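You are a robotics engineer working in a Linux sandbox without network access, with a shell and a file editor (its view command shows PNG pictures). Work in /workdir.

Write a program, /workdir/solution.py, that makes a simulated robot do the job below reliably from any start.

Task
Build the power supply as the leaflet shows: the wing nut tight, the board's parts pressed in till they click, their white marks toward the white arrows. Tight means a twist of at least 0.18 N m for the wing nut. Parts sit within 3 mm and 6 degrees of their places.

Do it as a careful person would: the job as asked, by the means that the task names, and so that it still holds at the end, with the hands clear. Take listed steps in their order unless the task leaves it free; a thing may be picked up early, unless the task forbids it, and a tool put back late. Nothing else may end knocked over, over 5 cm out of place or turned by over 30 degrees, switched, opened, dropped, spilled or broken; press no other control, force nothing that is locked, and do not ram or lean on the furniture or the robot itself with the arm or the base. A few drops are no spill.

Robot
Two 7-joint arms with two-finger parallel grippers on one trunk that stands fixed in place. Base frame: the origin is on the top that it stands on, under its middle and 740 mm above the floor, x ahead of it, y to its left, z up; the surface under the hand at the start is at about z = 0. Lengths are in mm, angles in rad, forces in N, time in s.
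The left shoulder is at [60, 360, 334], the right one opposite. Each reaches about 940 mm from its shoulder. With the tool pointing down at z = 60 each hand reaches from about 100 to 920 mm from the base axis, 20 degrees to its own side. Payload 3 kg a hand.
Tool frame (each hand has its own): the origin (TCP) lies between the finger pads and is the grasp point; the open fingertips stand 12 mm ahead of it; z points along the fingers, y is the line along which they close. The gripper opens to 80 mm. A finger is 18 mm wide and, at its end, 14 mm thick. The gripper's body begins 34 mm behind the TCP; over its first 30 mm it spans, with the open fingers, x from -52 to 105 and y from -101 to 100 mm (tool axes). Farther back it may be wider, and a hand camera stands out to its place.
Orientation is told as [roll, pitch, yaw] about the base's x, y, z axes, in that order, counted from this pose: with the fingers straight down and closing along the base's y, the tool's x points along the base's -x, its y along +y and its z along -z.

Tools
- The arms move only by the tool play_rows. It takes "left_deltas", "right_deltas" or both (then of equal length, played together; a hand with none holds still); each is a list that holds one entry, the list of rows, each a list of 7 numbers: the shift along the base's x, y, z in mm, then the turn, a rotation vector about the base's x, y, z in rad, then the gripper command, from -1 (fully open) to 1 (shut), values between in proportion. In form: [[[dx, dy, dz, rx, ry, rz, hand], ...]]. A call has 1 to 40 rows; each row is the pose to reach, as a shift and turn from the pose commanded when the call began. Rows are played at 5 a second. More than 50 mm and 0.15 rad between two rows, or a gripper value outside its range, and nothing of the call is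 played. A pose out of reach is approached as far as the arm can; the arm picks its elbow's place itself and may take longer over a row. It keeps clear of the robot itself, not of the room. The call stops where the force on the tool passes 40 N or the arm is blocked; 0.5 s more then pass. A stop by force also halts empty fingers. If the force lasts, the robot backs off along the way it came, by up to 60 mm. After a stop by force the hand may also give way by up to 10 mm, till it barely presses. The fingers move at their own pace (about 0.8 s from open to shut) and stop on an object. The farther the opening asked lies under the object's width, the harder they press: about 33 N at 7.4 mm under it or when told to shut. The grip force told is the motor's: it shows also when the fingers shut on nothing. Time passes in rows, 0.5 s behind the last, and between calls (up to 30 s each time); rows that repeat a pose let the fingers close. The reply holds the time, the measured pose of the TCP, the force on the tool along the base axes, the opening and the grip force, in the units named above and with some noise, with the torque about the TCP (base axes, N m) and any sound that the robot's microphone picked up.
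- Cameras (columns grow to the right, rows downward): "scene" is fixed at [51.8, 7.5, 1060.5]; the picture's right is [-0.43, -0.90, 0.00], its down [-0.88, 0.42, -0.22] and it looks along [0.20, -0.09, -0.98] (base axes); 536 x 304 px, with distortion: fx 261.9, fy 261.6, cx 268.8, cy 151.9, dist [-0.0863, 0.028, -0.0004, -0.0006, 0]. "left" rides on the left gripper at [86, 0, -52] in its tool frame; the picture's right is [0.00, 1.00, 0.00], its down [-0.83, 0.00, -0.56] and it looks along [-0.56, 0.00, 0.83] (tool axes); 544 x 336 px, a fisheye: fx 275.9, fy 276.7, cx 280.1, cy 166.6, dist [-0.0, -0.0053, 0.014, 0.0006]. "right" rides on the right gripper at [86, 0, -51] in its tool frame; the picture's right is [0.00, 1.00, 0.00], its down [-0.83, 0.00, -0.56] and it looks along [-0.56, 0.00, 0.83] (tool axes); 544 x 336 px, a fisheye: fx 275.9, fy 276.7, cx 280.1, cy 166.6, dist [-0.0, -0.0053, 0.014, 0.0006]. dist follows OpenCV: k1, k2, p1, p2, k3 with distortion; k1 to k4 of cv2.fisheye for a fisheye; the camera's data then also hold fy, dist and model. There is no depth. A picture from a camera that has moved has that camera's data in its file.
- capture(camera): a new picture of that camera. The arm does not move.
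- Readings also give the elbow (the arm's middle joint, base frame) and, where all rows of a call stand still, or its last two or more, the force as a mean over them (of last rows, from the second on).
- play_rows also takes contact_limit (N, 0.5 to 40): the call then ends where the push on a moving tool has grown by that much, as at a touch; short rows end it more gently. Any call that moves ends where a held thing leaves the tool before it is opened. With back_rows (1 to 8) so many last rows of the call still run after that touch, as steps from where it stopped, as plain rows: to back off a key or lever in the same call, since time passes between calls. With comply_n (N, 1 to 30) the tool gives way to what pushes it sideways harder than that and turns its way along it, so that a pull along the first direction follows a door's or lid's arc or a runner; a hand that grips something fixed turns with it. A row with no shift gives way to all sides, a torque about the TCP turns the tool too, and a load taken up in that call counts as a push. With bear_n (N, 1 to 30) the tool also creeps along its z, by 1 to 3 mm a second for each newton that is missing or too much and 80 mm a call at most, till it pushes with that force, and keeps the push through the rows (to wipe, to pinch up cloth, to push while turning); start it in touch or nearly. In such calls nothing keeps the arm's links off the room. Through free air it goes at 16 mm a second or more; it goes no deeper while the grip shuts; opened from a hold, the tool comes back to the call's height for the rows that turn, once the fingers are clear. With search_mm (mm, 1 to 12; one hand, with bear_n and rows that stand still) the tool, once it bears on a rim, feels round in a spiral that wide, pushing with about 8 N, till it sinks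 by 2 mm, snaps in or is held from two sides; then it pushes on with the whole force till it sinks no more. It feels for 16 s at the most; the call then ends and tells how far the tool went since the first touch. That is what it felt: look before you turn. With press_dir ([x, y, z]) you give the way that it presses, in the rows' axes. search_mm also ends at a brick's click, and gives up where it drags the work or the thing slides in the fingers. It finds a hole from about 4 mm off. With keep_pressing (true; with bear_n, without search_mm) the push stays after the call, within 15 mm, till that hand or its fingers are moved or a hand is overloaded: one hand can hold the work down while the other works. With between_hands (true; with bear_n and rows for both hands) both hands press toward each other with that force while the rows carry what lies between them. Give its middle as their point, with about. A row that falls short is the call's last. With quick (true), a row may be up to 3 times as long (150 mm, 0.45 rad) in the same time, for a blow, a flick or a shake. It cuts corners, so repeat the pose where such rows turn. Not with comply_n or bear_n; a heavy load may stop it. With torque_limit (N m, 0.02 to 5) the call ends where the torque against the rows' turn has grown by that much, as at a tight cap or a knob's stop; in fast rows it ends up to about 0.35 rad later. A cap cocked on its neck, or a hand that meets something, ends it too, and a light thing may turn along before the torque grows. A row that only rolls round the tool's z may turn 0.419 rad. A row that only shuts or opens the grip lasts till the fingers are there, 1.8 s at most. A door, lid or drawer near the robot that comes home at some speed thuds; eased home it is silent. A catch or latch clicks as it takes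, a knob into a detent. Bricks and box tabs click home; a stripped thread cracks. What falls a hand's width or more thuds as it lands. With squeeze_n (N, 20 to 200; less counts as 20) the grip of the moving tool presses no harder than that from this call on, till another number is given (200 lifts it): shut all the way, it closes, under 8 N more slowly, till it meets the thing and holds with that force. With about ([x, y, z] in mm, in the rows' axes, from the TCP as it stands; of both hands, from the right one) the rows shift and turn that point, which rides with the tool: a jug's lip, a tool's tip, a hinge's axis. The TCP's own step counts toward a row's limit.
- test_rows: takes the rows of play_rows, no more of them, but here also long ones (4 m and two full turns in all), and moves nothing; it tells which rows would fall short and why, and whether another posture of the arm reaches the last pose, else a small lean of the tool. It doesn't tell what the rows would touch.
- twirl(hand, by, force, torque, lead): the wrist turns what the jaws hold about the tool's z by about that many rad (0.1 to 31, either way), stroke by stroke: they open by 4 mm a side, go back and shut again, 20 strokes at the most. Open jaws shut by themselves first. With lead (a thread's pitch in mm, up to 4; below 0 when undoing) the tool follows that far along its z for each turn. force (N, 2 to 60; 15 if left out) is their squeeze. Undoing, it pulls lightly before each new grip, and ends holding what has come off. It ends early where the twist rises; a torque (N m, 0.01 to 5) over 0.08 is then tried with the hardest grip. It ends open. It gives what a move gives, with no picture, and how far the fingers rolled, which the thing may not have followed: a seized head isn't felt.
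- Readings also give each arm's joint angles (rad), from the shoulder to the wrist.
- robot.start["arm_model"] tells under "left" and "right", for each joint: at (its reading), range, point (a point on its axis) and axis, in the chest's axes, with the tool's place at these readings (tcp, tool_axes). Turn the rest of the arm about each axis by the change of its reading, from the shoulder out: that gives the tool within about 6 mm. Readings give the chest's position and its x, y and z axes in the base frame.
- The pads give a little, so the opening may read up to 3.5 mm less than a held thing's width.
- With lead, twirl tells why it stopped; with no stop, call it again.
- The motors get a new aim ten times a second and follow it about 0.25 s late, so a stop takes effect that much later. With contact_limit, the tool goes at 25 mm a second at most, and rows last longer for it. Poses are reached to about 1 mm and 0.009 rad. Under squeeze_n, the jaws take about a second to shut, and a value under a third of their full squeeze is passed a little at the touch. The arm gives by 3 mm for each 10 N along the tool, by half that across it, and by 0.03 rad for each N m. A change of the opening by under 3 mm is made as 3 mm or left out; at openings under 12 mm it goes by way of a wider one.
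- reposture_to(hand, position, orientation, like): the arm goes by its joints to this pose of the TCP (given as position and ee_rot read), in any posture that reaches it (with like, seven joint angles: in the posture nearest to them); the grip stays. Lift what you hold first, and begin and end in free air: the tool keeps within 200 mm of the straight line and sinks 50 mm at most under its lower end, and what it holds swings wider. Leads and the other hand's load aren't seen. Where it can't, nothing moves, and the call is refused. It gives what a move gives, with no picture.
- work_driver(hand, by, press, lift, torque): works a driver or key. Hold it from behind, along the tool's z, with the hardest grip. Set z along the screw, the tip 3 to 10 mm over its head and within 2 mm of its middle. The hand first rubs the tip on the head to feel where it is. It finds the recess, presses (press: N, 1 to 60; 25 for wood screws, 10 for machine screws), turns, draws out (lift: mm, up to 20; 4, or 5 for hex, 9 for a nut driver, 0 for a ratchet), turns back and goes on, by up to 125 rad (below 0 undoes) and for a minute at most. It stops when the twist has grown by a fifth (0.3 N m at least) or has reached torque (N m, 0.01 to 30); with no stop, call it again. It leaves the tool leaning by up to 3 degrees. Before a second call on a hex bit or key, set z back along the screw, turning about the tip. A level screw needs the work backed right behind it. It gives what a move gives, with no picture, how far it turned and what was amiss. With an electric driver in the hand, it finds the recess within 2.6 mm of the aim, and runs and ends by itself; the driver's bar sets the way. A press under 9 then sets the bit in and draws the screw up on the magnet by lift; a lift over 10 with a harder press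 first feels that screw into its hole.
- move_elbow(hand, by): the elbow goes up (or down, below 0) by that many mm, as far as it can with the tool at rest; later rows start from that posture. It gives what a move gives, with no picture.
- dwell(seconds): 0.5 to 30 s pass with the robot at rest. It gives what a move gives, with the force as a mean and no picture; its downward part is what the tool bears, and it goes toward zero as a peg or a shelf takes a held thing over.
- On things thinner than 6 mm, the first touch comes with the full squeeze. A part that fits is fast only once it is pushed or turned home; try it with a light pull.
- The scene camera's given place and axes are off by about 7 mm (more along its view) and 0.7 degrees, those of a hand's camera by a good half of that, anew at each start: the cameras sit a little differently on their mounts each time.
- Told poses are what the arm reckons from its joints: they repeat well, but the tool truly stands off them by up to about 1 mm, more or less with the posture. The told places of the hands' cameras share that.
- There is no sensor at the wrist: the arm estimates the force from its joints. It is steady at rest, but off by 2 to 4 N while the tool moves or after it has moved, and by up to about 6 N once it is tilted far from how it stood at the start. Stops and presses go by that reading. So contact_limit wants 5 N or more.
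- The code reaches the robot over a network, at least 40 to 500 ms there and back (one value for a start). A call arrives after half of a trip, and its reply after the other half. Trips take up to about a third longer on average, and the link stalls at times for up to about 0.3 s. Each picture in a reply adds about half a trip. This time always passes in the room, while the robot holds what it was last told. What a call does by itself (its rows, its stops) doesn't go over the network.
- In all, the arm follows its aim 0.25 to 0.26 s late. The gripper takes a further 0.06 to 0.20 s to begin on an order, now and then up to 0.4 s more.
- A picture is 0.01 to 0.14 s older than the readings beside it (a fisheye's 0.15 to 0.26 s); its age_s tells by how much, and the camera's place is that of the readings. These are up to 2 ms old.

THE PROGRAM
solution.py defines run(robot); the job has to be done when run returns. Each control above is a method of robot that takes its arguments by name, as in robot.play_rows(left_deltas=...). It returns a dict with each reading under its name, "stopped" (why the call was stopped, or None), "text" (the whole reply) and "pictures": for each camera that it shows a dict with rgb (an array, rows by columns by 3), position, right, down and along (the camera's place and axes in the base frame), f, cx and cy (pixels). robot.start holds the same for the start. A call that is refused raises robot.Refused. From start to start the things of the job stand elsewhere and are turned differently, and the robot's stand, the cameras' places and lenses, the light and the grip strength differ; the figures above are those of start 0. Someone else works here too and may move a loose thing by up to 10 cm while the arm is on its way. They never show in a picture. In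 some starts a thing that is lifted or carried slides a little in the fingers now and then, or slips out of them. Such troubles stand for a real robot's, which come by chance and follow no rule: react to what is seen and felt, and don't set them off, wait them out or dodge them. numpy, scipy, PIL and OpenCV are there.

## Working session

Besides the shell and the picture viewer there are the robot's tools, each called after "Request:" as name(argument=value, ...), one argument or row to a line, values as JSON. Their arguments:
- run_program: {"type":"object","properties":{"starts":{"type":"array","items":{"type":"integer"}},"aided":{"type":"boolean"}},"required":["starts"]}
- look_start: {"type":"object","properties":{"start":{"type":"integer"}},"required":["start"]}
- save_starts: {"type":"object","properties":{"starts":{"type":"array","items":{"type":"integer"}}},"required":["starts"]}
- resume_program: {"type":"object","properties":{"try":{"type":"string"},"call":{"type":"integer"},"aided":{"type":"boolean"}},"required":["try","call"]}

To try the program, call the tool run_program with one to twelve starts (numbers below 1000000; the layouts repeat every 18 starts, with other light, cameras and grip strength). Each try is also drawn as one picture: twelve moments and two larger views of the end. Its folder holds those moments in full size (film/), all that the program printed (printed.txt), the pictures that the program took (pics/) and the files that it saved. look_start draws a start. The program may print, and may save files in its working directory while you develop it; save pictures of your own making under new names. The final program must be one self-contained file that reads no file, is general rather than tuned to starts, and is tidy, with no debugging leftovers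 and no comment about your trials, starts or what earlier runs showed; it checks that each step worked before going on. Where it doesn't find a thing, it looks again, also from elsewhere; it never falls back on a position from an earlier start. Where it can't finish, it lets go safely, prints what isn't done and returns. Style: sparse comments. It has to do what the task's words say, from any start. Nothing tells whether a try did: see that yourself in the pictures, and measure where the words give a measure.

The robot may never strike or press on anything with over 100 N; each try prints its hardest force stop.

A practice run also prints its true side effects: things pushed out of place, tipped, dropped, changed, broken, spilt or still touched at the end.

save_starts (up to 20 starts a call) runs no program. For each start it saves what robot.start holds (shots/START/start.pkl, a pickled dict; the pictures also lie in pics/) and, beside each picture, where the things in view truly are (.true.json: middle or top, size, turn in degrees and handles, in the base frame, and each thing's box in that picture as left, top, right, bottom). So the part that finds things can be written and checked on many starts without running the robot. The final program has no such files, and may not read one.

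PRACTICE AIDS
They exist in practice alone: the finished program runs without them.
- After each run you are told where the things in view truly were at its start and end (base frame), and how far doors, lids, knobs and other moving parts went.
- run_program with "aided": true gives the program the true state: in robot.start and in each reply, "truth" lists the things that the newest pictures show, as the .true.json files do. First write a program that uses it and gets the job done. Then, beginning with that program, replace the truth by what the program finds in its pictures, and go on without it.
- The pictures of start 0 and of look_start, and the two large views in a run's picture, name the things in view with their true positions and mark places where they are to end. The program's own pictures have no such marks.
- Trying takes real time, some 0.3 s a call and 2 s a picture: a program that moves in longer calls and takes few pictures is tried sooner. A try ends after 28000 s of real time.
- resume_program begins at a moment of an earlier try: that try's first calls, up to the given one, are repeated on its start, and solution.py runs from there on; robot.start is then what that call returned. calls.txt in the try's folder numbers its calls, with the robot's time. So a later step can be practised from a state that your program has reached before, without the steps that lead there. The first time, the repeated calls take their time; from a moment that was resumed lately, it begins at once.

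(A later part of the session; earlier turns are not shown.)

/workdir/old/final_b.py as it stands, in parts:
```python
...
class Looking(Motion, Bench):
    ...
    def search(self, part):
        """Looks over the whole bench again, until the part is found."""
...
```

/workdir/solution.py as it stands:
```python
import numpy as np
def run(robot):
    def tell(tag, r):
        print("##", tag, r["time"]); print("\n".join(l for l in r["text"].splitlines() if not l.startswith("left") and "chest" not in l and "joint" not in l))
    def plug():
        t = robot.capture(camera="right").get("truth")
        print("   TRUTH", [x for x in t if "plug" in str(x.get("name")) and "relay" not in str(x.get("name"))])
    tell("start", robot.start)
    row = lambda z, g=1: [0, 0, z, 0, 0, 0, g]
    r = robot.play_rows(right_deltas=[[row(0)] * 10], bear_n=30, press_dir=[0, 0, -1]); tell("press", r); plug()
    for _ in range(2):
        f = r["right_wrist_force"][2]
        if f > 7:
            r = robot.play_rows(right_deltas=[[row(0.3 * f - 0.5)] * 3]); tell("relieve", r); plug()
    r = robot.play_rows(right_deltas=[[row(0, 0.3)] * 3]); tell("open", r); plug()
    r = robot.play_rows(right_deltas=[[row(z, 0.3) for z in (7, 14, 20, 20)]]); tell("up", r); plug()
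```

```bash
cd /workdir && cp old/final_b.py solution.py && cat src/15_debug.py | head -60; python - <<'E'
import glob,re,collections,numpy as np
P=collections.defaultdict(list);F=collections.defaultdict(list)
for f in sorted(glob.glob('runs/03[0-7]*/dbg.txt')):
    part=None;last=None
    for l in open(f):
        m=re.search(r'== (\w+)',l)
        if m: part=m.group(1)
        if ' press ' in l[:12]: last=l
        if ' fitted ' in l[:14]:
            F[part].append((f,l.strip(),last.strip() if last else None)); last=None
for p in F:
    if p in('seat','toroid','disc'):continue
    h=[float(x[2].split()[2]) for x in F[p] if x[2]]
    print(p,len(h),np.round(np.percentile(h,[0,10,50,90,100]),2))
for x in F['plug'][-12:]: print(x[0][5:18],x[1][:170],'|',x[2][:70])
E
```

```text
import pickle, time, traceback
np.set_printoptions(precision=2, suppress=True, linewidth=170)
LOG = []
TAG = [""]
np.set_printoptions(legacy="1.25")
DBG = open("dbg.txt", "w") if __name__ not in ("prod",) else None
def debug(*a):
    print("  .", *[round(float(x), 2) if isinstance(x, (float, np.floating)) else x for x in a], flush=True, file=DBG)
def record(view, picture, cell, shot):
    LOG.append(dict(tag=TAG[0], pic=picture, hand=view.hand, tool=view.tool, mount=view.mount, opening=view.opening, joints=cell.arms[HANDS.index(view.hand)].joints, told=cell.arms[HANDS.index(view.hand)].tool, truth=cell.reply.get("truth"), time=cell.reply["time"], balance=cell.arms[HANDS.index(view.hand)].balance, board=getattr(cell, "board", None), load=[a.load and (a.load.part.name, a.load.held) for a in cell.arms], tools=[(a.tool, a.opening) for a in cell.arms], parts=[(p.name, p.place, p.fitted) for p in cell.parts], fixed=(cell.leaflet, cell.holder)))
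    TRUTH[:] = LOG[-1]["truth"] = shot.get("truth") or []
def save_log():
    pickle.dump(LOG, open("log.pkl", "wb"))
TRUTH = []
def truly(part, place):
    name = {"toroid": "transformer"}.get(part.name, part.name)
    near = [(place[:3, 3] - t["centre"], t.get("yaw"), t.get("tilt")) for t in TRUTH if t["name"].split()[-1] == name]
    return min(near, key=lambda n: np.linalg.norm(n[0])) if near else None
def degs(frame):
    return untwist(frame) * [1, 1, 1, 57.3, 57.3, 57.3]
def said(cell):
    return [l[:150] for l in cell.reply["text"].splitlines() if not l.startswith(("left", "right", "time", "chest", "head", "truth"))][:4]
capacitor 52 [-1.21 -0.65  0.04  0.57  1.41]
card 41 [-2.41 -1.4  -0.49  0.19  0.67]
sink 21 [-0.17  0.04  0.46  1.2   2.02]
fuse 21 [-1.49 -0.97 -0.01  0.43  0.74]
relay 27 [-0.1   0.11  0.58  0.93  1.84]
knob 23 [-2.55 -2.09 -1.07  0.27  1.62]
plug 26 [-2.73 -0.75  0.11  0.71  0.82]
035_start11/d . fitted 0.76 0.51 0.39 [-0.31 -0.37 -0.15 -0.2  -0.2  -0.27] (array([-0.56, -0.12,  0.05]), -90.0, 0) | . press 0.33 [ 1.61 -0.38] [ 1.7 10.2 30.3] 14.1 []
035_start12/d . fitted 0.69 0.9 0.93 [-0.77 -0.44 -0.1   0.25 -0.82  0.36] (array([0.93, 0.01, 0.17]), -90.0, 2) | . press 0.18 [1.15 1.  ] [ 1.9  8.8 28.1] 14.0 []
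035_start34/d . fitted 0.68 0.38 0.79 [-0.22  0.21  0.23  0.4  -0.32  0.6 ] (array([0.34, 0.63, 0.03]), -90.0, 1) | . press 0.78 [0.31 0.54] [ 6.3 -6.2 28.3] 14.0 []
035_start37/d . fitted 0.7 0.62 0.78 [-0.31 -0.54 -0.02  0.62  0.31 -0.36] (array([ 0.37,  0.31, -0.08]), -90.0, 0) | . press 0.14 [ 1.48 -0.13] [-11.3  10.3  31. ] 13.9 []
035_start49/d . fitted 0.72 1.26 0.27 [ 0.14 -0.35  1.21  0.18  0.07  0.19] (array([-0.97,  0.18,  0.24]), -89.0, 1) | . press 0.58 [ 0.9  -0.77] [ 2.3 10.1 30.7] 23.0 []
035_start5/db . fitted 0.77 0.88 1.46 [ 0.19 -0.2   0.84  0.61  1.28  0.32] (array([ 0.39, -0.21,  0.65]), -90.0, 1) | . press -0.26 [-0.03 -0.26] [-12.8  11.1  30.5] 22.9 []
037_start50/d . fitted 0.75 0.47 1.3 [-0.09 -0.27  0.37  0.46  1.19  0.23] (array([ 0.71, -0.24,  0.51]), -90.0, 0) | . press 0.07 [ 0.13 -0.43] [-3.8 11.7 31.2] 23.0 []
037_start56/d . fitted 0.74 0.61 0.56 [-0.45 -0.41 -0.09  0.25 -0.45  0.22] (array([ 0.14, -0.2 , -0.64]), -90.0, 1) | . press 0.82 [ 1.59 -0.31] [-3.7 13.9 31.3] 13.9 []
037_start57/d . fitted 0.91 0.52 1.74 [-0.14 -0.41  0.28  0.21  1.72  0.2 ] (array([-0.1 ,  0.7 ,  0.25]), -90.0, 1) | . press -0.78 [-0.49 -0.4 ] [-5.3 12.1 31.5] 23.2 []
037_start61/d . fitted 0.74 0.37 0.78 [-0.14 -0.25  0.24  0.7   0.04  0.33] (array([ 0.43,  0.17, -0.49]), -91.0, 0) | . press 0.2 [ 1.12 -0.44] [-5.3 12.6 31.4] 14.0 []
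037_start62/d . fitted 0.72 0.42 0.51 [-0.22 -0.25  0.25  0.32 -0.24 -0.32] (array([ 0.73,  0.27, -0.32]), -90.0, 0) | . press 0.03 [ 0.72 -0.25] [-4.9  7.8 29.7] 14.1 ['heard: snap']
037_start65/d . fitted 0.73 0.46 0.68 [-0.2  -0.34 -0.23  0.51 -0.36  0.27] (array([-0.26,  0.1 , -0.32]), -90.0, 1) | . press 0.3 [ 1.36 -0.04] [ 0.3  8.8 30.1] 14.3 ['heard: snap']
```

```bash
cd /workdir && cat src/70_looking.py
```

```text
# ---------------------------------------------------------------- looking

def hide(views, hiding, behind=()):
    for view in views:
        view.hiding, view.behind = hiding, behind
    return views


def far_masks(leaflet=None):
    masks = [(MAST_FOOT, np.eye(4)), (ARM_TRUNK, shift(60, 360)), (ARM_TRUNK, shift(60, -360))]
    return masks + [(LEAFLET_SHADE, leaflet)] * (leaflet is not None)


class Looking(Motion, Bench):
    """Keeps the knowledge of the bench up to date."""

    def __init__(self, robot):
        Motion.__init__(self, robot)
        Bench.__init__(self)
        self.first_views = self.first_board = self.first_things = None

    def bulk(self):
        return self.things()

    def by_reach(self, spot):
        return sorted(self.arms, key=lambda arm: -arm.side * spot[1])

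    def look_from(self, arm, spot, yaw, tilt, distance):
        """A list with the view from there, empty if the arm cannot get there."""
        return [self.look(arm)] if self.reach(arm, [viewpoint(spot, yaw, tilt, distance)]) else []

    def overview(self, yaw):
        """Views of the whole bench; only of its middle while a part is held."""
        views, carrying = [], [arm for arm in self.arms if arm.load]
        for arm in carrying or self.arms:
            TAG[0] = "survey"
            self.park(self.other(arm))
            if not arm.load and arm.opening < 75:
                self.jaws(arm, 80)
            for x, y, tilt in MIDDLE_STATIONS + ([] if carrying else OUTER_STATIONS):
                views += self.look_from(arm, (x, y * arm.side, 0), yaw, tilt, 420 + 2 * tilt)
        return views

    def in_the_way(self, but):
        return [thing for thing in self.things(but) if thing[0] is not WALL]

    def find_fixtures(self, views):
        """Finds the board, the leaflet and the holder, and hides them in the views. False if they do not show."""
        masks = far_masks()
        hide(views, masks)
        board = find_board(views)
        if board is None:
            return False
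        if self.board is None or gap(self.board, board)[0] > 4 or gap(self.board, board)[1] > 1.5:
            self.board = board
        masks.append((BOARD_BULK, self.board))
        masks += [(part.kind.bulk, self.board @ part.fitted) for part in self.parts if part.fitted is not None]
        leaflet = find_leaflet(views)
        if leaflet is None:
            return False
        masks.append((LEAFLET_SHADE, leaflet))
        if self.wall is None:
            self.wall = wall_behind(board, leaflet)
        self.leaflet, self.holder = leaflet, find_holder(views)
        masks += [(HOLDER_BULK, self.holder)] * (self.holder is not None)
        return True

    def survey(self):
        """Finds the things on the bench, and learns how the cameras sit on the hands."""
        for arm in self.arms:
            self.glide(arm, shift(z=max(0, 350 - arm.tool[2, 3])) @ arm.aim)
        views = []
        for yaw in SURVEY_YAWS:
            fresh = self.overview(yaw)
            for arm in self.arms:
                own = [view for view in fresh if view.hand == arm.hand]
                gains = white_balance(own) if own else 1.0
                arm.balance = arm.balance * gains
                for view in own:
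                    view.rgb = (view.rgb * gains).astype(np.float32)
            views += fresh
            if self.find_fixtures(views):
                break
        else:
            raise Trouble("the board and its leaflet are not found")
        for arm in self.arms[::-1]:
            self.calibrate(arm)
        for view in views:
            view.mount = self.arms[HANDS.index(view.hand)].mount
        if self.take_stock(views):
            self.add_finds(views, True)
            self.first_views, self.first_board, self.first_things = views, self.board, self.things()

    def calibrate(self, arm):
        views, middle = [], carry(self.board, (0, -40, PCB_TOP))
        TAG[0] = "calib"
        for yaw, tilt, distance in ((0, 34, 175), (85, 25, 175), (0, 0, 200), (-85, 25, 175), (-170 * arm.side, 25, 185),
                                    (50, 30, 195), (-50, 30, 195), (130, 20, 200), (-130, 20, 200), (180, 10, 220), (0, 20, 230)):
            fresh = self.look_from(arm, middle, yaw, tilt, distance)
            views += fresh
            if fresh and len(views) >= 5:
                count, board = fit_mount(views, self.board)
                if count >= 4:
                    arm.mount, self.board = views[0].mount, board
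                    return
        raise Trouble("the board is not seen well enough")

    def loose_parts(self):
        carried = [arm.load.part for arm in self.arms if arm.load]
        return [part for part in self.parts if part.fitted is None and part not in carried]

    def take_stock(self, views):
        """Forgets the parts whose places are bare, and looks for all that are missing. False if the views are no good."""
        if not self.find_fixtures(views):
            return False
        for part in self.loose_parts():
            if part.name == "card" and self.holder is not None:
                part.place = self.card_in_holder(views)
            elif part.place is not None and evidence(best_views(views, part.place[:3, 3], 2), part.kind, part.place) < -0.3:
                debug("forgotten", part.name)
                part.place = None
        self.add_finds(views, False)
        self.unsurveyed = False
        return True

    def add_finds(self, views, doubtful):
        loose = self.loose_parts()
        hide(views, views[0].hiding + [(part.kind.bulk, part.place) for part in loose if part.place is not None])
        missing = [part for part in loose if part.place is None]
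        for part, place in zip(missing, find_parts(views, [part.kind for part in missing], doubtful) if missing else []):
            part.place = place

    def card_in_holder(self, views):
        card, slot = KINDS["card"], self.holder @ CARD_SLOT
        near = best_views(views, carry(slot, (0, 0, 12)), 3)
        place = read_marks(near, card, slot)
        debug("card", evidence(near, card, place))
        return place if self.unsurveyed or evidence(near, card, place) > 0.1 else None

    def guesses(self, part, views):
        """Places where a missing part may be: on the mat, or wherever the bench has changed since the survey."""
        if not self.take_stock(views):
            return
        yield part.place
        masks, bulks = views[0].hiding, [kind.bulk for kind in KINDS.values()]
        hide(views, far_masks(self.leaflet) + [thing for thing in self.things(part) + self.first_things if thing[0] in bulks])
        spots = new_spots(views, self.first_views, self.board, self.first_board, 4)
        yield from (shift(*spot) @ ON_BACK for spot in spots)
        hide(views, masks)
        self.add_finds(views, True)
        yield part.place

    def search(self, part):
        """Looks over the whole bench again, until the part is found."""
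        views, part.tried = [], False
        for yaw in SURVEY_YAWS:
            views += self.overview(yaw)
            for part.place in self.guesses(part, views):
                if part.place is not None:
                    with suppress(Lost):
                        self.inspect(part, guessed=True)
                        return
        raise Failure("it is nowhere to be seen")

    def close_views(self, part, place):
        """Two near views of a part from different sides, the first toward its top if it lies, and the first one's arm."""
        spot, axis, hiding = place[:3, 3], place[:3, 2], self.in_the_way(part)
        views, yaws = [], []
        TAG[0] = "inspect " + part.name
        for arm in self.by_reach(spot):
            first = heading(-axis) if abs(axis[2]) < 0.7 and len(part.kind.spins) > 2 else heading(spot - arm.shoulder)
            first = heading(place[:3, 0]) + 30 if part.name == "card" else first
            for tilt, distance in ((36, 160), (15, 200), (52, 200), (25, 260), (55, 270)):
                for yaw in first + np.array([0, 40, -40, 110, -110, 180, 75, -75, 145, -145]):
                    if len(views) < 2 and all(np.cos(np.radians(yaw - old)) < 0.4 + 0.35 * (distance > 250) for old in yaws):
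                        camera = (viewpoint(spot, yaw, tilt, distance) @ TOLD_MOUNT)[:3, 3]
                        hidden = cast([(shape, shift(*-camera) @ where) for shape, where in hiding],
                                      unit(spot - camera)[None])[0][0] < distance - 5
                        found = [] if hidden else self.look_from(arm, spot, yaw, tilt, distance)
                        views, yaws = views + found, yaws + [yaw] * len(found)
        if not views:
            part.place = None
            raise Lost("no hand gets a view of it")
        return hide(views, hiding, self.scenery(part) * self.is_raised(spot)), self.arms[HANDS.index(views[0].hand)]

    def inspect(self, part, guessed=False):
        """Measures where a part lies. Gives the arm that is over it."""
        views, arm = self.close_views(part, part.place)
        kind, spot = part.kind, part.place[:3, 3]
        if part.name == "card" and lean(part.place) < 10:
            place, share = refine(views, kind.shape, read_marks(views, kind, part.place),
                                  (2, 2, 1.5, 0.05, 0.05, 0.05), (8, 5, 3, 2))
        else:
            place, share = locate(views, kind, spot, 9)
            if share < 0.65 or merit(views, kind, place, share) < 0.95 or guessed:
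                place, share = max((place, share), locate(views, kind, spot, 27), key=lambda fit: merit(views, kind, *fit))
        debug("inspect", part.name, len(views), share, evidence(views, kind, place), place[:3, 3], lean(place), truly(part, place))
        if share < (0.5 if guessed else 0.42) or evidence(views, kind, place) < (0.2 if guessed else -0.3):
            part.place = None
            raise Lost("it is not where it was")
        part.place = min((place @ turned for turned in kind.alike), key=lambda each: gap(each, part.place)[1])
        return arm

    def sight(self, arm, view):
        """Brings the board's place up to date from a near view."""
        view.hiding = [thing for thing in self.in_the_way(None) if thing[0] is not BOARD_BULK]
        if arm.load:
            view.hiding.append((arm.load.part.kind.bulk, view.tool @ arm.load.held))
        board, share = refine([view], BOARD, self.board, (2, 2, 0.7, 0.002, 0.002, 0.02), (8, 5, 3, 2))
        debug("board", share, degs(inverse(self.board) @ board))
        if share < 0.4:
            raise Lost("the board is not where it was")
        self.board = board

    def check_load(self, arm):
        """Measures how the part sits in the jaws. Gives the view."""
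        load, view = arm.load, self.look(arm)
        kind, place = load.part.kind, view.tool @ load.held
        across = max(0.2, (load.width - arm.opening - 1.2) / 2)
        fitted, share = refine([view], kind.shape, place, (0.3, across, 1.5, 0.01, 0.03, 0.003), (6, 3, 2), "other", view.tool)
        slid, slid_share = relocate_held([view], kind, place)
        apart = np.linalg.norm(slid[:3, 3] - fitted[:3, 3]) + np.degrees(np.arccos(min(slid[:3, 2] @ fitted[:3, 2], 1))) / 3
        load.doubtful = (slid_share > share + 0.1 + 0.1 * load.examined and apart > 2
                         or (share < 0.4 or abs(arm.opening - load.width + 1) > 4) and not load.examined)
        if load.spins_freely and load.shows_mark and not load.doubtful:
            spun = read_spin(view, kind, fitted, (0.3, 0.2, 1))
            debug("spin", load.held[0, 0], heading((inverse(fitted) @ spun)[:, 0]), heading(spun[:, 0]) - 90)
            fitted, load.doubtful = spun, gap(fitted, spun)[1] > 12 and load.examined < 2
        debug("load", arm.opening, share, slid_share, "DOUBT" * bool(load.doubtful), (inverse(view.tool) @ fitted - load.held)[:3, 3], gap(place, fitted)[1], (inverse(view.tool) @ slid - load.held)[:3, 3], gap(place, slid)[1], truly(load.part, fitted))
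        if load.doubtful:
            raise Trouble("it has slid in the jaws")
        load.held = inverse(view.tool) @ fitted
        return view

    def examine(self, arm):
        """Shows the held part to the other hand's camera, and measures it in the views of both."""
        load, mate = arm.load, self.other(arm)
        TAG[0] = "examine " + load.part.name
        for x, yaw in ((330, -90), (330, -60), (280, -120), (330, 0)):
            if self.reach(arm, [shift(x, 40 * arm.side, 180) @ turn("z", yaw * arm.side) @ DOWN]):
                break
        views = [self.look(arm)]
        place = views[0].tool @ load.held
        for aside, tilt, distance in ((0, 65, 180), (30, 60, 190), (-30, 60, 190), (0, 50, 240), (40, 75, 240), (-40, 75, 240)):
            if len(views) < 2:
                views += self.look_from(mate, place[:3, 3], heading(arm.tool[:, 0]) + aside, tilt, distance)
        hide(views[1:], hand_shapes(arm.opening, arm.tool, PAD_SEEN))
        found = read_marks(views, load.part.kind, relocate_held(views, load.part.kind, place)[0], MARK_MARGIN)
        debug("examine", len(views), degs(inverse(views[0].tool) @ found @ inverse(load.held))[3:], (inverse(views[0].tool) @ found - load.held)[:3, 3], truly(load.part, found))
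        load.held, load.doubtful, load.examined = inverse(views[0].tool) @ found, False, load.examined + 1
        self.park(mate)


SURVEY_YAWS = (0, 50, -50)
MIDDLE_STATIONS, OUTER_STATIONS = [(400, 90, 0), (230, 100, 0)], [(250, 420, 0), (420, 400, 0), (600, 420, 25)]
MARK_MARGIN = 25
```

```bash
cd /workdir && cat src/75_handling.py
```

```text
# ---------------------------------------------------------------- picking up and handing over

class Handling(Looking):
    """Gets parts into the grasps in which they can be fitted."""

    def fetch(self, part):
        """Picks a part up, or draws it toward the open if no hand gets at it."""
        nearest = self.inspect(part)
        on_mat = underside(part.kind.shape, part.place) < 4
        choice = self.plan_pick(part, (nearest, self.other(nearest)), 4 if on_mat else 3)
        if choice:
            self.pick(part, *choice)
        elif not on_mat or not self.drag(part):
            raise Trouble("no hand gets at it")

    def plan_pick(self, part, arms, resorts):
        """The arm, grasp, opening and postures for a pick, by the first of so many resorts that works, or None.

        The resorts are to hold it ready for fitting, ready for turning it over, squarely, and anyhow."""
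        start = level_yaw(part.place)
        finals = self.finals(part, start)
        lifts = grasps(part.kind, part.place, range(-170, 181, 10), 52, start)
        turning = self.plan_standing if part.name == "nut" else partial(self.plan_handover, finals=finals)
        for plan, candidates in ((self.plan_fitting, finals), (turning, lifts), (self.plan_moving, lifts),
                                 (self.plan_moving, makeshifts(part, lifts) if resorts > 3 else []))[:resorts]:
            candidates = [grasp for grasp in candidates if self.off_bases(part.place @ grasp.tool, grasp.width)]
            for arm in arms:
                choice = plan(arm, part, candidates)
                if choice:
                    debug("plan" if resorts > 2 else "prospect", getattr(plan, "__name__", "plan_handover"), arm.hand, choice[0].way, choice[0].tool[:3, 3], choice[0].cost, choice[1])
                    return (arm, *choice)
        return None

    def off_bases(self, tool, opening):
        balls = hand_balls(opening)
        return self.base_room(carry(tool, balls[:, :3]), balls[:, 3]) > 4

    def drag(self, part):
        """Draws a part toward the open, with the fingertips on its top. False if there is no way."""
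        things, axis = self.things(part) + FIXTURES, part.place[:3, 1 if part.name == "fuse" else 2]
        rolls = abs(axis[2]) < 0.3 and (part.name == "fuse" or not part.kind.pinches[0].yaws)
        steps = [turn("z", heading(axis) + yaw)[:3, 0] * 50 for yaw in range(0, 360, 180 if rolls else 30)]

        def openness(step):
            outline = carry(shift(*step + 3 * UP) @ part.place, part.kind.bulk.corners)
            room = min(shape.distance(place, outline).min() for shape, place in things)
            inward = 20 - np.linalg.norm(outline[0, :2] - (350, 0)) / 50
            return min(room, 30) + min(self.base_room(outline, 0), 90) + inward if room > 3 else -np.inf

        step = max(steps, key=lambda step: min(openness(step), openness(step / 2) + 30))
        ahead = 0.26 * step[:2] * (rolls or part.name == "card")
        top = shift(*part.place[:2, 3] + ahead, carry(part.place, part.kind.bulk.corners)[:, 2].max())
        tools = [top @ turn("z", yaw) @ turn("y", tilt) @ DOWN @ shift(x=9 * np.sign(tilt), z=-12)
                 for tilt in (0, 15, -15, 28, -28, 35, -35) for yaw in range(0, 360, 15)]
        for tool in tools if openness(step) > 0 else []:
            stations = [shift(z=50) @ tool, tool, shift(*step / 2) @ tool, shift(*step) @ tool]
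            if all(self.off_bases(each, 0) and hand_room(each, 0, things) > 3 for each in stations):
                for arm in self.by_reach(top[:3, 3]):
                    if self.postures(arm, stations):
                        debug("drag", arm.hand, step, lean(tool @ DOWN), heading(tool[:, 0]))
                        self.jaws(arm, 0)
                        if self.reach(arm, stations):
                            self.move(arm, shift(z=6) @ tool)
                            self.glide(arm, shift(z=-3) @ tool, 1, contact_limit=5)
                            self.play(arm, blend(arm.aim, shift(*step) @ arm.aim, 20), bear_n=6, press_dir=[0, 0, -1])
                            self.glide(arm, shift(z=50) @ arm.aim, 15)
                            part.place = shift(*step * 0.6) @ part.place
                            return True
        return False

    def plan_fitting(self, arm, part, lifts):
        def fitting_cost(grasp):
            way = self.fitting_way(arm, Load(part, inverse(grasp.tool), grasp.width))
            return way[0] if way else np.inf

        return self.choose(arm, part, [lift for lift in lifts if lean(part.place @ lift.tool @ DOWN) < 35],
                           lambda grasp: 0, fitting_cost)

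    def plan_handover(self, arm, part, lifts, finals):
        def square(lift):
            return [final for final in finals if (final.way[1] - lift.way[1]) % 90 == 0]

        def handover_cost(lift):
            way = self.handover_way(arm, Load(part, inverse(lift.tool), lift.width), square(lift))
            return way[0] if way else np.inf

        return self.choose(arm, part, [lift for lift in lifts if abs(lift.tool[2, 1]) < 0.5],
                           lambda lift: min([cost for cost, _ in takeovers(lift, square(lift))], default=np.inf), handover_cost)

    def plan_standing(self, arm, part, lifts):
        def tipping_cost(lift):
            left = set_on_side(part.kind, lift, -UP)[1]
            return (left / 12) ** 2 if left <= MOST_TIP else np.inf

        return self.choose(arm, part, [lift for lift in lifts if lift.tool[2, 2] < -0.3], tipping_cost)

    def plan_moving(self, arm, part, lifts):
        def stays_inverted(lift):
            return part.name == "nut" and lift.tool[2, 2] > 0.68

        return self.choose(arm, part, lifts, lambda lift: 8 * stays_inverted(lift))

    def choose(self, arm, part, candidates, rough_cost, full_cost=lambda grasp: 0):
        """The best grasp that the arm gets into, with its opening and postures. The costs are those of what follows."""
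        def postures(grasp):
            tool = part.place @ grasp.tool
            return (self.postures(arm, [tool @ shift(z=-75), tool])
                    or [(cost + 3, joints) for cost, joints in self.postures(arm, [tool @ shift(z=-40), tool])])

        options, reaching = {}, {}
        for grasp in candidates:
            bound = min([option[0] + 1.5 for option in options.values()] + [options.get(grasp.way, [MOST_COST])[0]])
            gaps = [gap(tool, part.place @ grasp.tool) for hand, tool in part.missed if hand == arm.hand]
            cost = grasp.cost + 3 * sum(distance < 15 and angle < 25 for distance, angle in gaps)
            if cost + reaching.get(grasp.way, 0) < bound:
                cost += rough_cost(grasp)
            way_in = cost + reaching.get(grasp.way, 0) < bound and self.approach(part, grasp)
            if way_in:
                if grasp.way not in reaching:
                    reaching[grasp.way] = min([cost for cost, _ in postures(grasp)], default=np.inf)
                cost += way_in[0] + reaching[grasp.way]
                if cost < bound:
                    options[grasp.way] = (cost, grasp, way_in[1])
        choices = []
        for cost, grasp, opening in sorted(options.values(), key=lambda option: option[0])[:8]:
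            ways = postures(grasp)
            following = full_cost(grasp) if ways else np.inf
            debug("choice", arm.hand, grasp.way, cost, following)
            if following < np.inf:
                choices.append((cost + following, grasp, opening, ways))
                if len(choices) == 3 or following < 3:
                    break
        return min(choices, key=lambda choice: choice[0])[1:] if choices else None

    def fitting_way(self, arm, load):
        """The cost, the home and the postures above it for a part that is held so; None if there is no way."""
        part, grasp, ways = load.part, inverse(load.held), []
        if part.name == "nut" and load.width != part.kind.pinches[0].width:
            return None
        homes = [(self.room_at_home(part, home @ grasp, load.width)[0], home) for home in self.homes(part, load.held)]
        homes = [(crowding(room) + 0.2 * (1 + (home @ grasp)[0, 0]), home) for room, home in homes if room > 0.3]
        for cost, home in sorted(homes, key=lambda option: option[0]):
            stations = [shift(z=part.kind.travel + 50) @ home @ grasp, home @ grasp]
            stations += [home @ turn("z", -yaw) @ grasp for yaw in (100, 200) if part.name == "nut"]
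            postures = self.postures(arm, stations)
            if postures:
                ways.append((cost + postures[0][0], home, postures))
                if len(ways) == 3 or postures[0][0] < 1:
                    break
        return min(ways, key=lambda way: way[0], default=None)

    def handover_way(self, giver, load, finals):
        """The cost, the taker's grasp, and the giver's pose and postures for a handover; None if there is no way."""
        ways = []
        for cost, final in takeovers(load.grasp(), finals)[:6]:
            fitting = self.fitting_way(self.other(giver), Load(load.part, inverse(final.tool), final.width))
            meeting = fitting and self.meeting(giver, load.grasp(), final)
            if meeting:
                ways.append((cost + fitting[0] + meeting[0], final, *meeting[1:]))
                if len(ways) == 2 or fitting[0] + meeting[0] < 3:
                    break
        return min(ways, key=lambda way: way[0], default=None)

    def meeting(self, giver, lift, final):
        """Where the hands can meet: cost, the giver's pose and its postures; None if nowhere."""
        taker, (to_giver, to_taker) = self.other(giver), (-lift.tool[:3, 2], -final.tool[:3, 2])
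        between = unit(to_giver - to_taker)
        upward = to_giver + to_taker + 0.2 * lift.tool[:3, 0] * (to_giver @ to_taker < -0.9)
        upward = unit(upward - between * (upward @ between))
        level = pose(axes=np.array([np.cross(between, upward) * giver.side, between * giver.side, upward]))
        found = []
        for x, z, roll, yaw in MEETINGS:
            place = shift(x, 0, z) @ turn("z", yaw) @ turn("y", roll) @ level
            giving = self.postures(giver, [place @ lift.tool @ shift(z=-back) for back in (0, 100)])
            taking = giving and self.postures(taker, [place @ final.tool @ shift(z=-back) for back in (115, 0)], giving[0][1])
            if taking:
                found.append((giving[0][0] + taking[0][0], place @ lift.tool, giving))
                if found[-1][0] < 2.2 or len(found) == 4:
                    break
        return min(found, key=lambda option: option[0], default=None)

    def close_in(self, arm, part, expected, grasp, hiding, givers_view=None):
        """Moves the open hand onto a part in stages, looking at each, and shuts it. Gives what it then holds."""
        kind, on_mat = part.kind, not givers_view and not self.is_raised(expected[:3, 3])
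        views, behind = ([givers_view], []) if givers_view else ([], self.scenery(part) * (not on_mat))
        spread = (2, 2, 2, 0.025, 0.025, 0.025) if givers_view else (1.5, 1.5, 0.4 if on_mat else 1, 0.01, 0.01, 0.03)
        background = "mat" if on_mat else "other"
        for back in (26, 0, None):
            views = hide([self.look(arm)], hiding, behind) + views
            place = refine(views, kind.shape, expected, spread, (7, 4, 2), background)[0]
            tool, share = place @ grasp.tool, refine(views[:1], kind.shape, place, np.divide(spread, 4), (2,), background)[1]
            debug("close_in", back, share, evidence(views[:1], kind, place), degs(inverse(expected) @ place), truly(part, place))
            missing = share < 0.3 or back is not None and evidence(views[:1], kind, place) < -0.8
            if missing and not views[0].hides(kind.shape, place):
                raise Trouble("it has gone")
            if back:
                self.move(arm, tool @ shift(z=-back), 20)
            elif back == 0 and not (self.glide(arm, tool @ shift(z=-2.5), 5, contact_limit=9)
                                    and self.glide(arm, tool, 0.7, contact_limit=9)):
                debug("stopped", said(self), (inverse(arm.tool) @ tool)[:3, 3])
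                if gap(arm.tool, tool)[0] > 2.5:
                    raise Trouble("the fingers did not get round it")
                self.glide(arm, arm.tool @ shift(z=-0.8))
        opening, squared = arm.asked, grasp.squared or grasp
        self.jaws(arm, 0)
        astray = untwist(inverse(arm.tool) @ tool)
        debug("grip", arm.opening, grasp.width, degs(twist(astray)), self.reply[arm.hand + "_grip_force"])
        if not max(squared.width - 4.5, 0.4) < arm.opening < squared.width + 2:
            self.jaws(arm, opening)
            raise Trouble("the jaws did not close on it as they should")
        if givers_view:
            debug("marks", degs(inverse(place) @ read_marks(views, kind, place, 40))[3:])
            place = read_marks(views, kind, place, 40)
        return twist(astray * CENTRED) @ inverse(squared.tool) @ grasp.tool @ inverse(tool) @ place

    def pick(self, part, arm, grasp, opening, postures):
        TAG[0] = "pick " + part.name
        part.missed.append((arm.hand, part.place @ grasp.tool))
        self.jaws(arm, opening)
        if not self.reach(arm, [arm.tool_at(postures[0][1])], postures):
            raise Trouble("the hand does not get above it")
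        held = self.close_in(arm, part, part.place, grasp, self.in_the_way(part))
        arm.load, part.place = Load(part, held, (grasp.squared or grasp).width), None
        self.move(arm, shift(z=14) @ arm.aim, 7)
        self.glide(arm, shift(z=25) @ arm.aim @ shift(z=-45))
        part.missed.pop()
        self.check_load(arm)

    def hand_over(self, giver):
        """Passes the part to the other hand, in a grasp in which it can be fitted. False if there is no way."""
        taker, load = self.other(giver), giver.load
        TAG[0] = "handover " + load.part.name
        closing, pointing = inverse(load.held)[:3, 1:3].T
        start = round(heading(closing if abs(closing[2]) < 0.5 else pointing))
        way = self.handover_way(giver, load, self.finals(load.part, start))
        if not way:
            return False
        _, final, giving, postures = way
        debug("handover", way[0], final.way, final.tool[:3, 3], final.cost, giving[:3, 3])
        self.jaws(taker, final.width + HANDOVER_PLAY)
        if not self.reach(giver, [giving], postures):
            return False
        view = self.check_load(giver)
        place = giver.tool @ load.held
        if hands_apart(load.grasp(), [final])[0] < 1.2:
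            raise Trouble("it has slid in the jaws")
        if not self.reach(taker, [place @ final.tool @ shift(z=-back) for back in (115, 0)]):
            raise Trouble("the hands cannot meet")
        self.move(taker, place @ final.tool @ shift(z=-65))
        load.doubtful, load.misfits = True, load.misfits + 1
        held = self.close_in(taker, load.part, place, final, hand_shapes(giver.opening, giver.tool, PAD_SEEN), view)
        debug("forces", giver.force, taker.force)
        giver.load, taker.load = None, Load(load.part, held, final.width)
        self.jaws(giver, load.width + HANDOVER_PLAY)
        self.glide(giver, giver.aim @ shift(z=-30), 10)
        self.glide(giver, giver.aim @ shift(z=-70))
        self.park(giver)
        self.check_load(taker)
        return True

    def lay_down(self, arm):
        """Lays the part on a clear spot of the mat, on the side that points away from the hand; the nut upright."""
        load, part, grasp = arm.load, arm.load.part, arm.load.grasp()
        TAG[0] = "lay " + part.name
        pointing = grasp.tool[:3, 2]
        sides = np.vstack([np.eye(3), -np.eye(3)] + [unit(pointing * (1, 1, 0))] * (not part.kind.pinches[0].yaws))
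        sides = np.array([UP, -UP]) if part.socket == "stud" and part.name != "nut" else sides
        side = sides[np.argmax(sides @ pointing)]
        if part.name == "nut" and pointing[2] < -0.1 and set_on_side(part.kind, grasp, -UP)[1] <= MOST_TIP + 6:
            side = -UP
        debug("lay", side, set_on_side(part.kind, grasp, side)[1])

        def settled(tool):
            place = tool @ load.held
            rest = Rotation.align_vectors([-UP], [place[:3, :3] @ side])[0].as_matrix() @ place[:3, :3]
            return set_down(part.kind.shape, place[:2, 3], pose(axes=rest))

        ways = self.laying_ways(arm, set_on_side(part.kind, grasp, side)[0])
        for tool, postures in chain((way for way in ways if self.leads_on(arm, settled(way[0]))), ways):
            if self.reach(arm, [shift(z=80) @ tool], postures):
                debug("laid", tool[:3, 3], heading(tool[:, 0]), len(ways), [way[0] is tool for way in ways].index(True))
                part.laid.append(tool[:2, 3])
                self.glide(arm, shift(z=22) @ tool)
                self.glide(arm, shift(z=0.3) @ tool, 3, contact_limit=7)
                arm.load, part.place = None, settled(arm.tool)
                self.jaws(arm, load.width + LAYING_PLAY)
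                self.glide(arm, arm.aim @ shift(z=-75))
                return
        raise Trouble("there is no clear spot to lay it on")

    def laying_ways(self, arm, resting):
        """Tool poses and their postures for laying the load down, at a few clear spots and turned in several ways."""
        part, ways, spots = arm.load.part, [], []
        socket = self.board @ shift(*SOCKETS[part.socket], part.kind.seated + 5) @ DOWN
        fitter = arm if self.postures(arm, [socket @ shift(z=-part.kind.travel - 50), socket]) else self.other(arm)
        for spot in self.clear_spots(part, arm, fitter):
            if len(ways) < 9 and len(spots) < 15 and all(np.linalg.norm(spot - old) > 70 for old in spots):
                spots.append(spot)
                tools = [shift(*spot) @ turn("z", yaw) @ resting for yaw in range(0, 360, 45)]
                found = [(tool, self.postures(arm, [shift(z=80) @ tool, tool])) for tool in tools
                         if hand_room(tool, arm.load.width + LAYING_PLAY, self.things(part) + FIXTURES) > 9]
                ways += sorted((way for way in found if way[1]), key=lambda way: way[1][0][0])[:3]
        return ways

    def leads_on(self, arm, place):
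        """Whether the load, if it lay in that place, could be picked up there in a grasp that brings it further."""
        load = arm.load
        arm.load, load.part.place = None, place
        try:
            return self.plan_pick(load.part, self.by_reach(place[:3, 3]), 2) is not None
        finally:
            arm.load, load.part.place = load, None


MOST_COST, MOST_TIP, LAYING_PLAY = 16, 27, 10
CENTRED = (1, 0, 1, 0, 1, 0)    # the jaws centre and square what they close on
MEETINGS = [(x, z, roll, yaw) for yaw in (0, 30, -30) for x, z in ((330, 170), (390, 260), (260, 230)) for roll in (0, -35, 35)]
```

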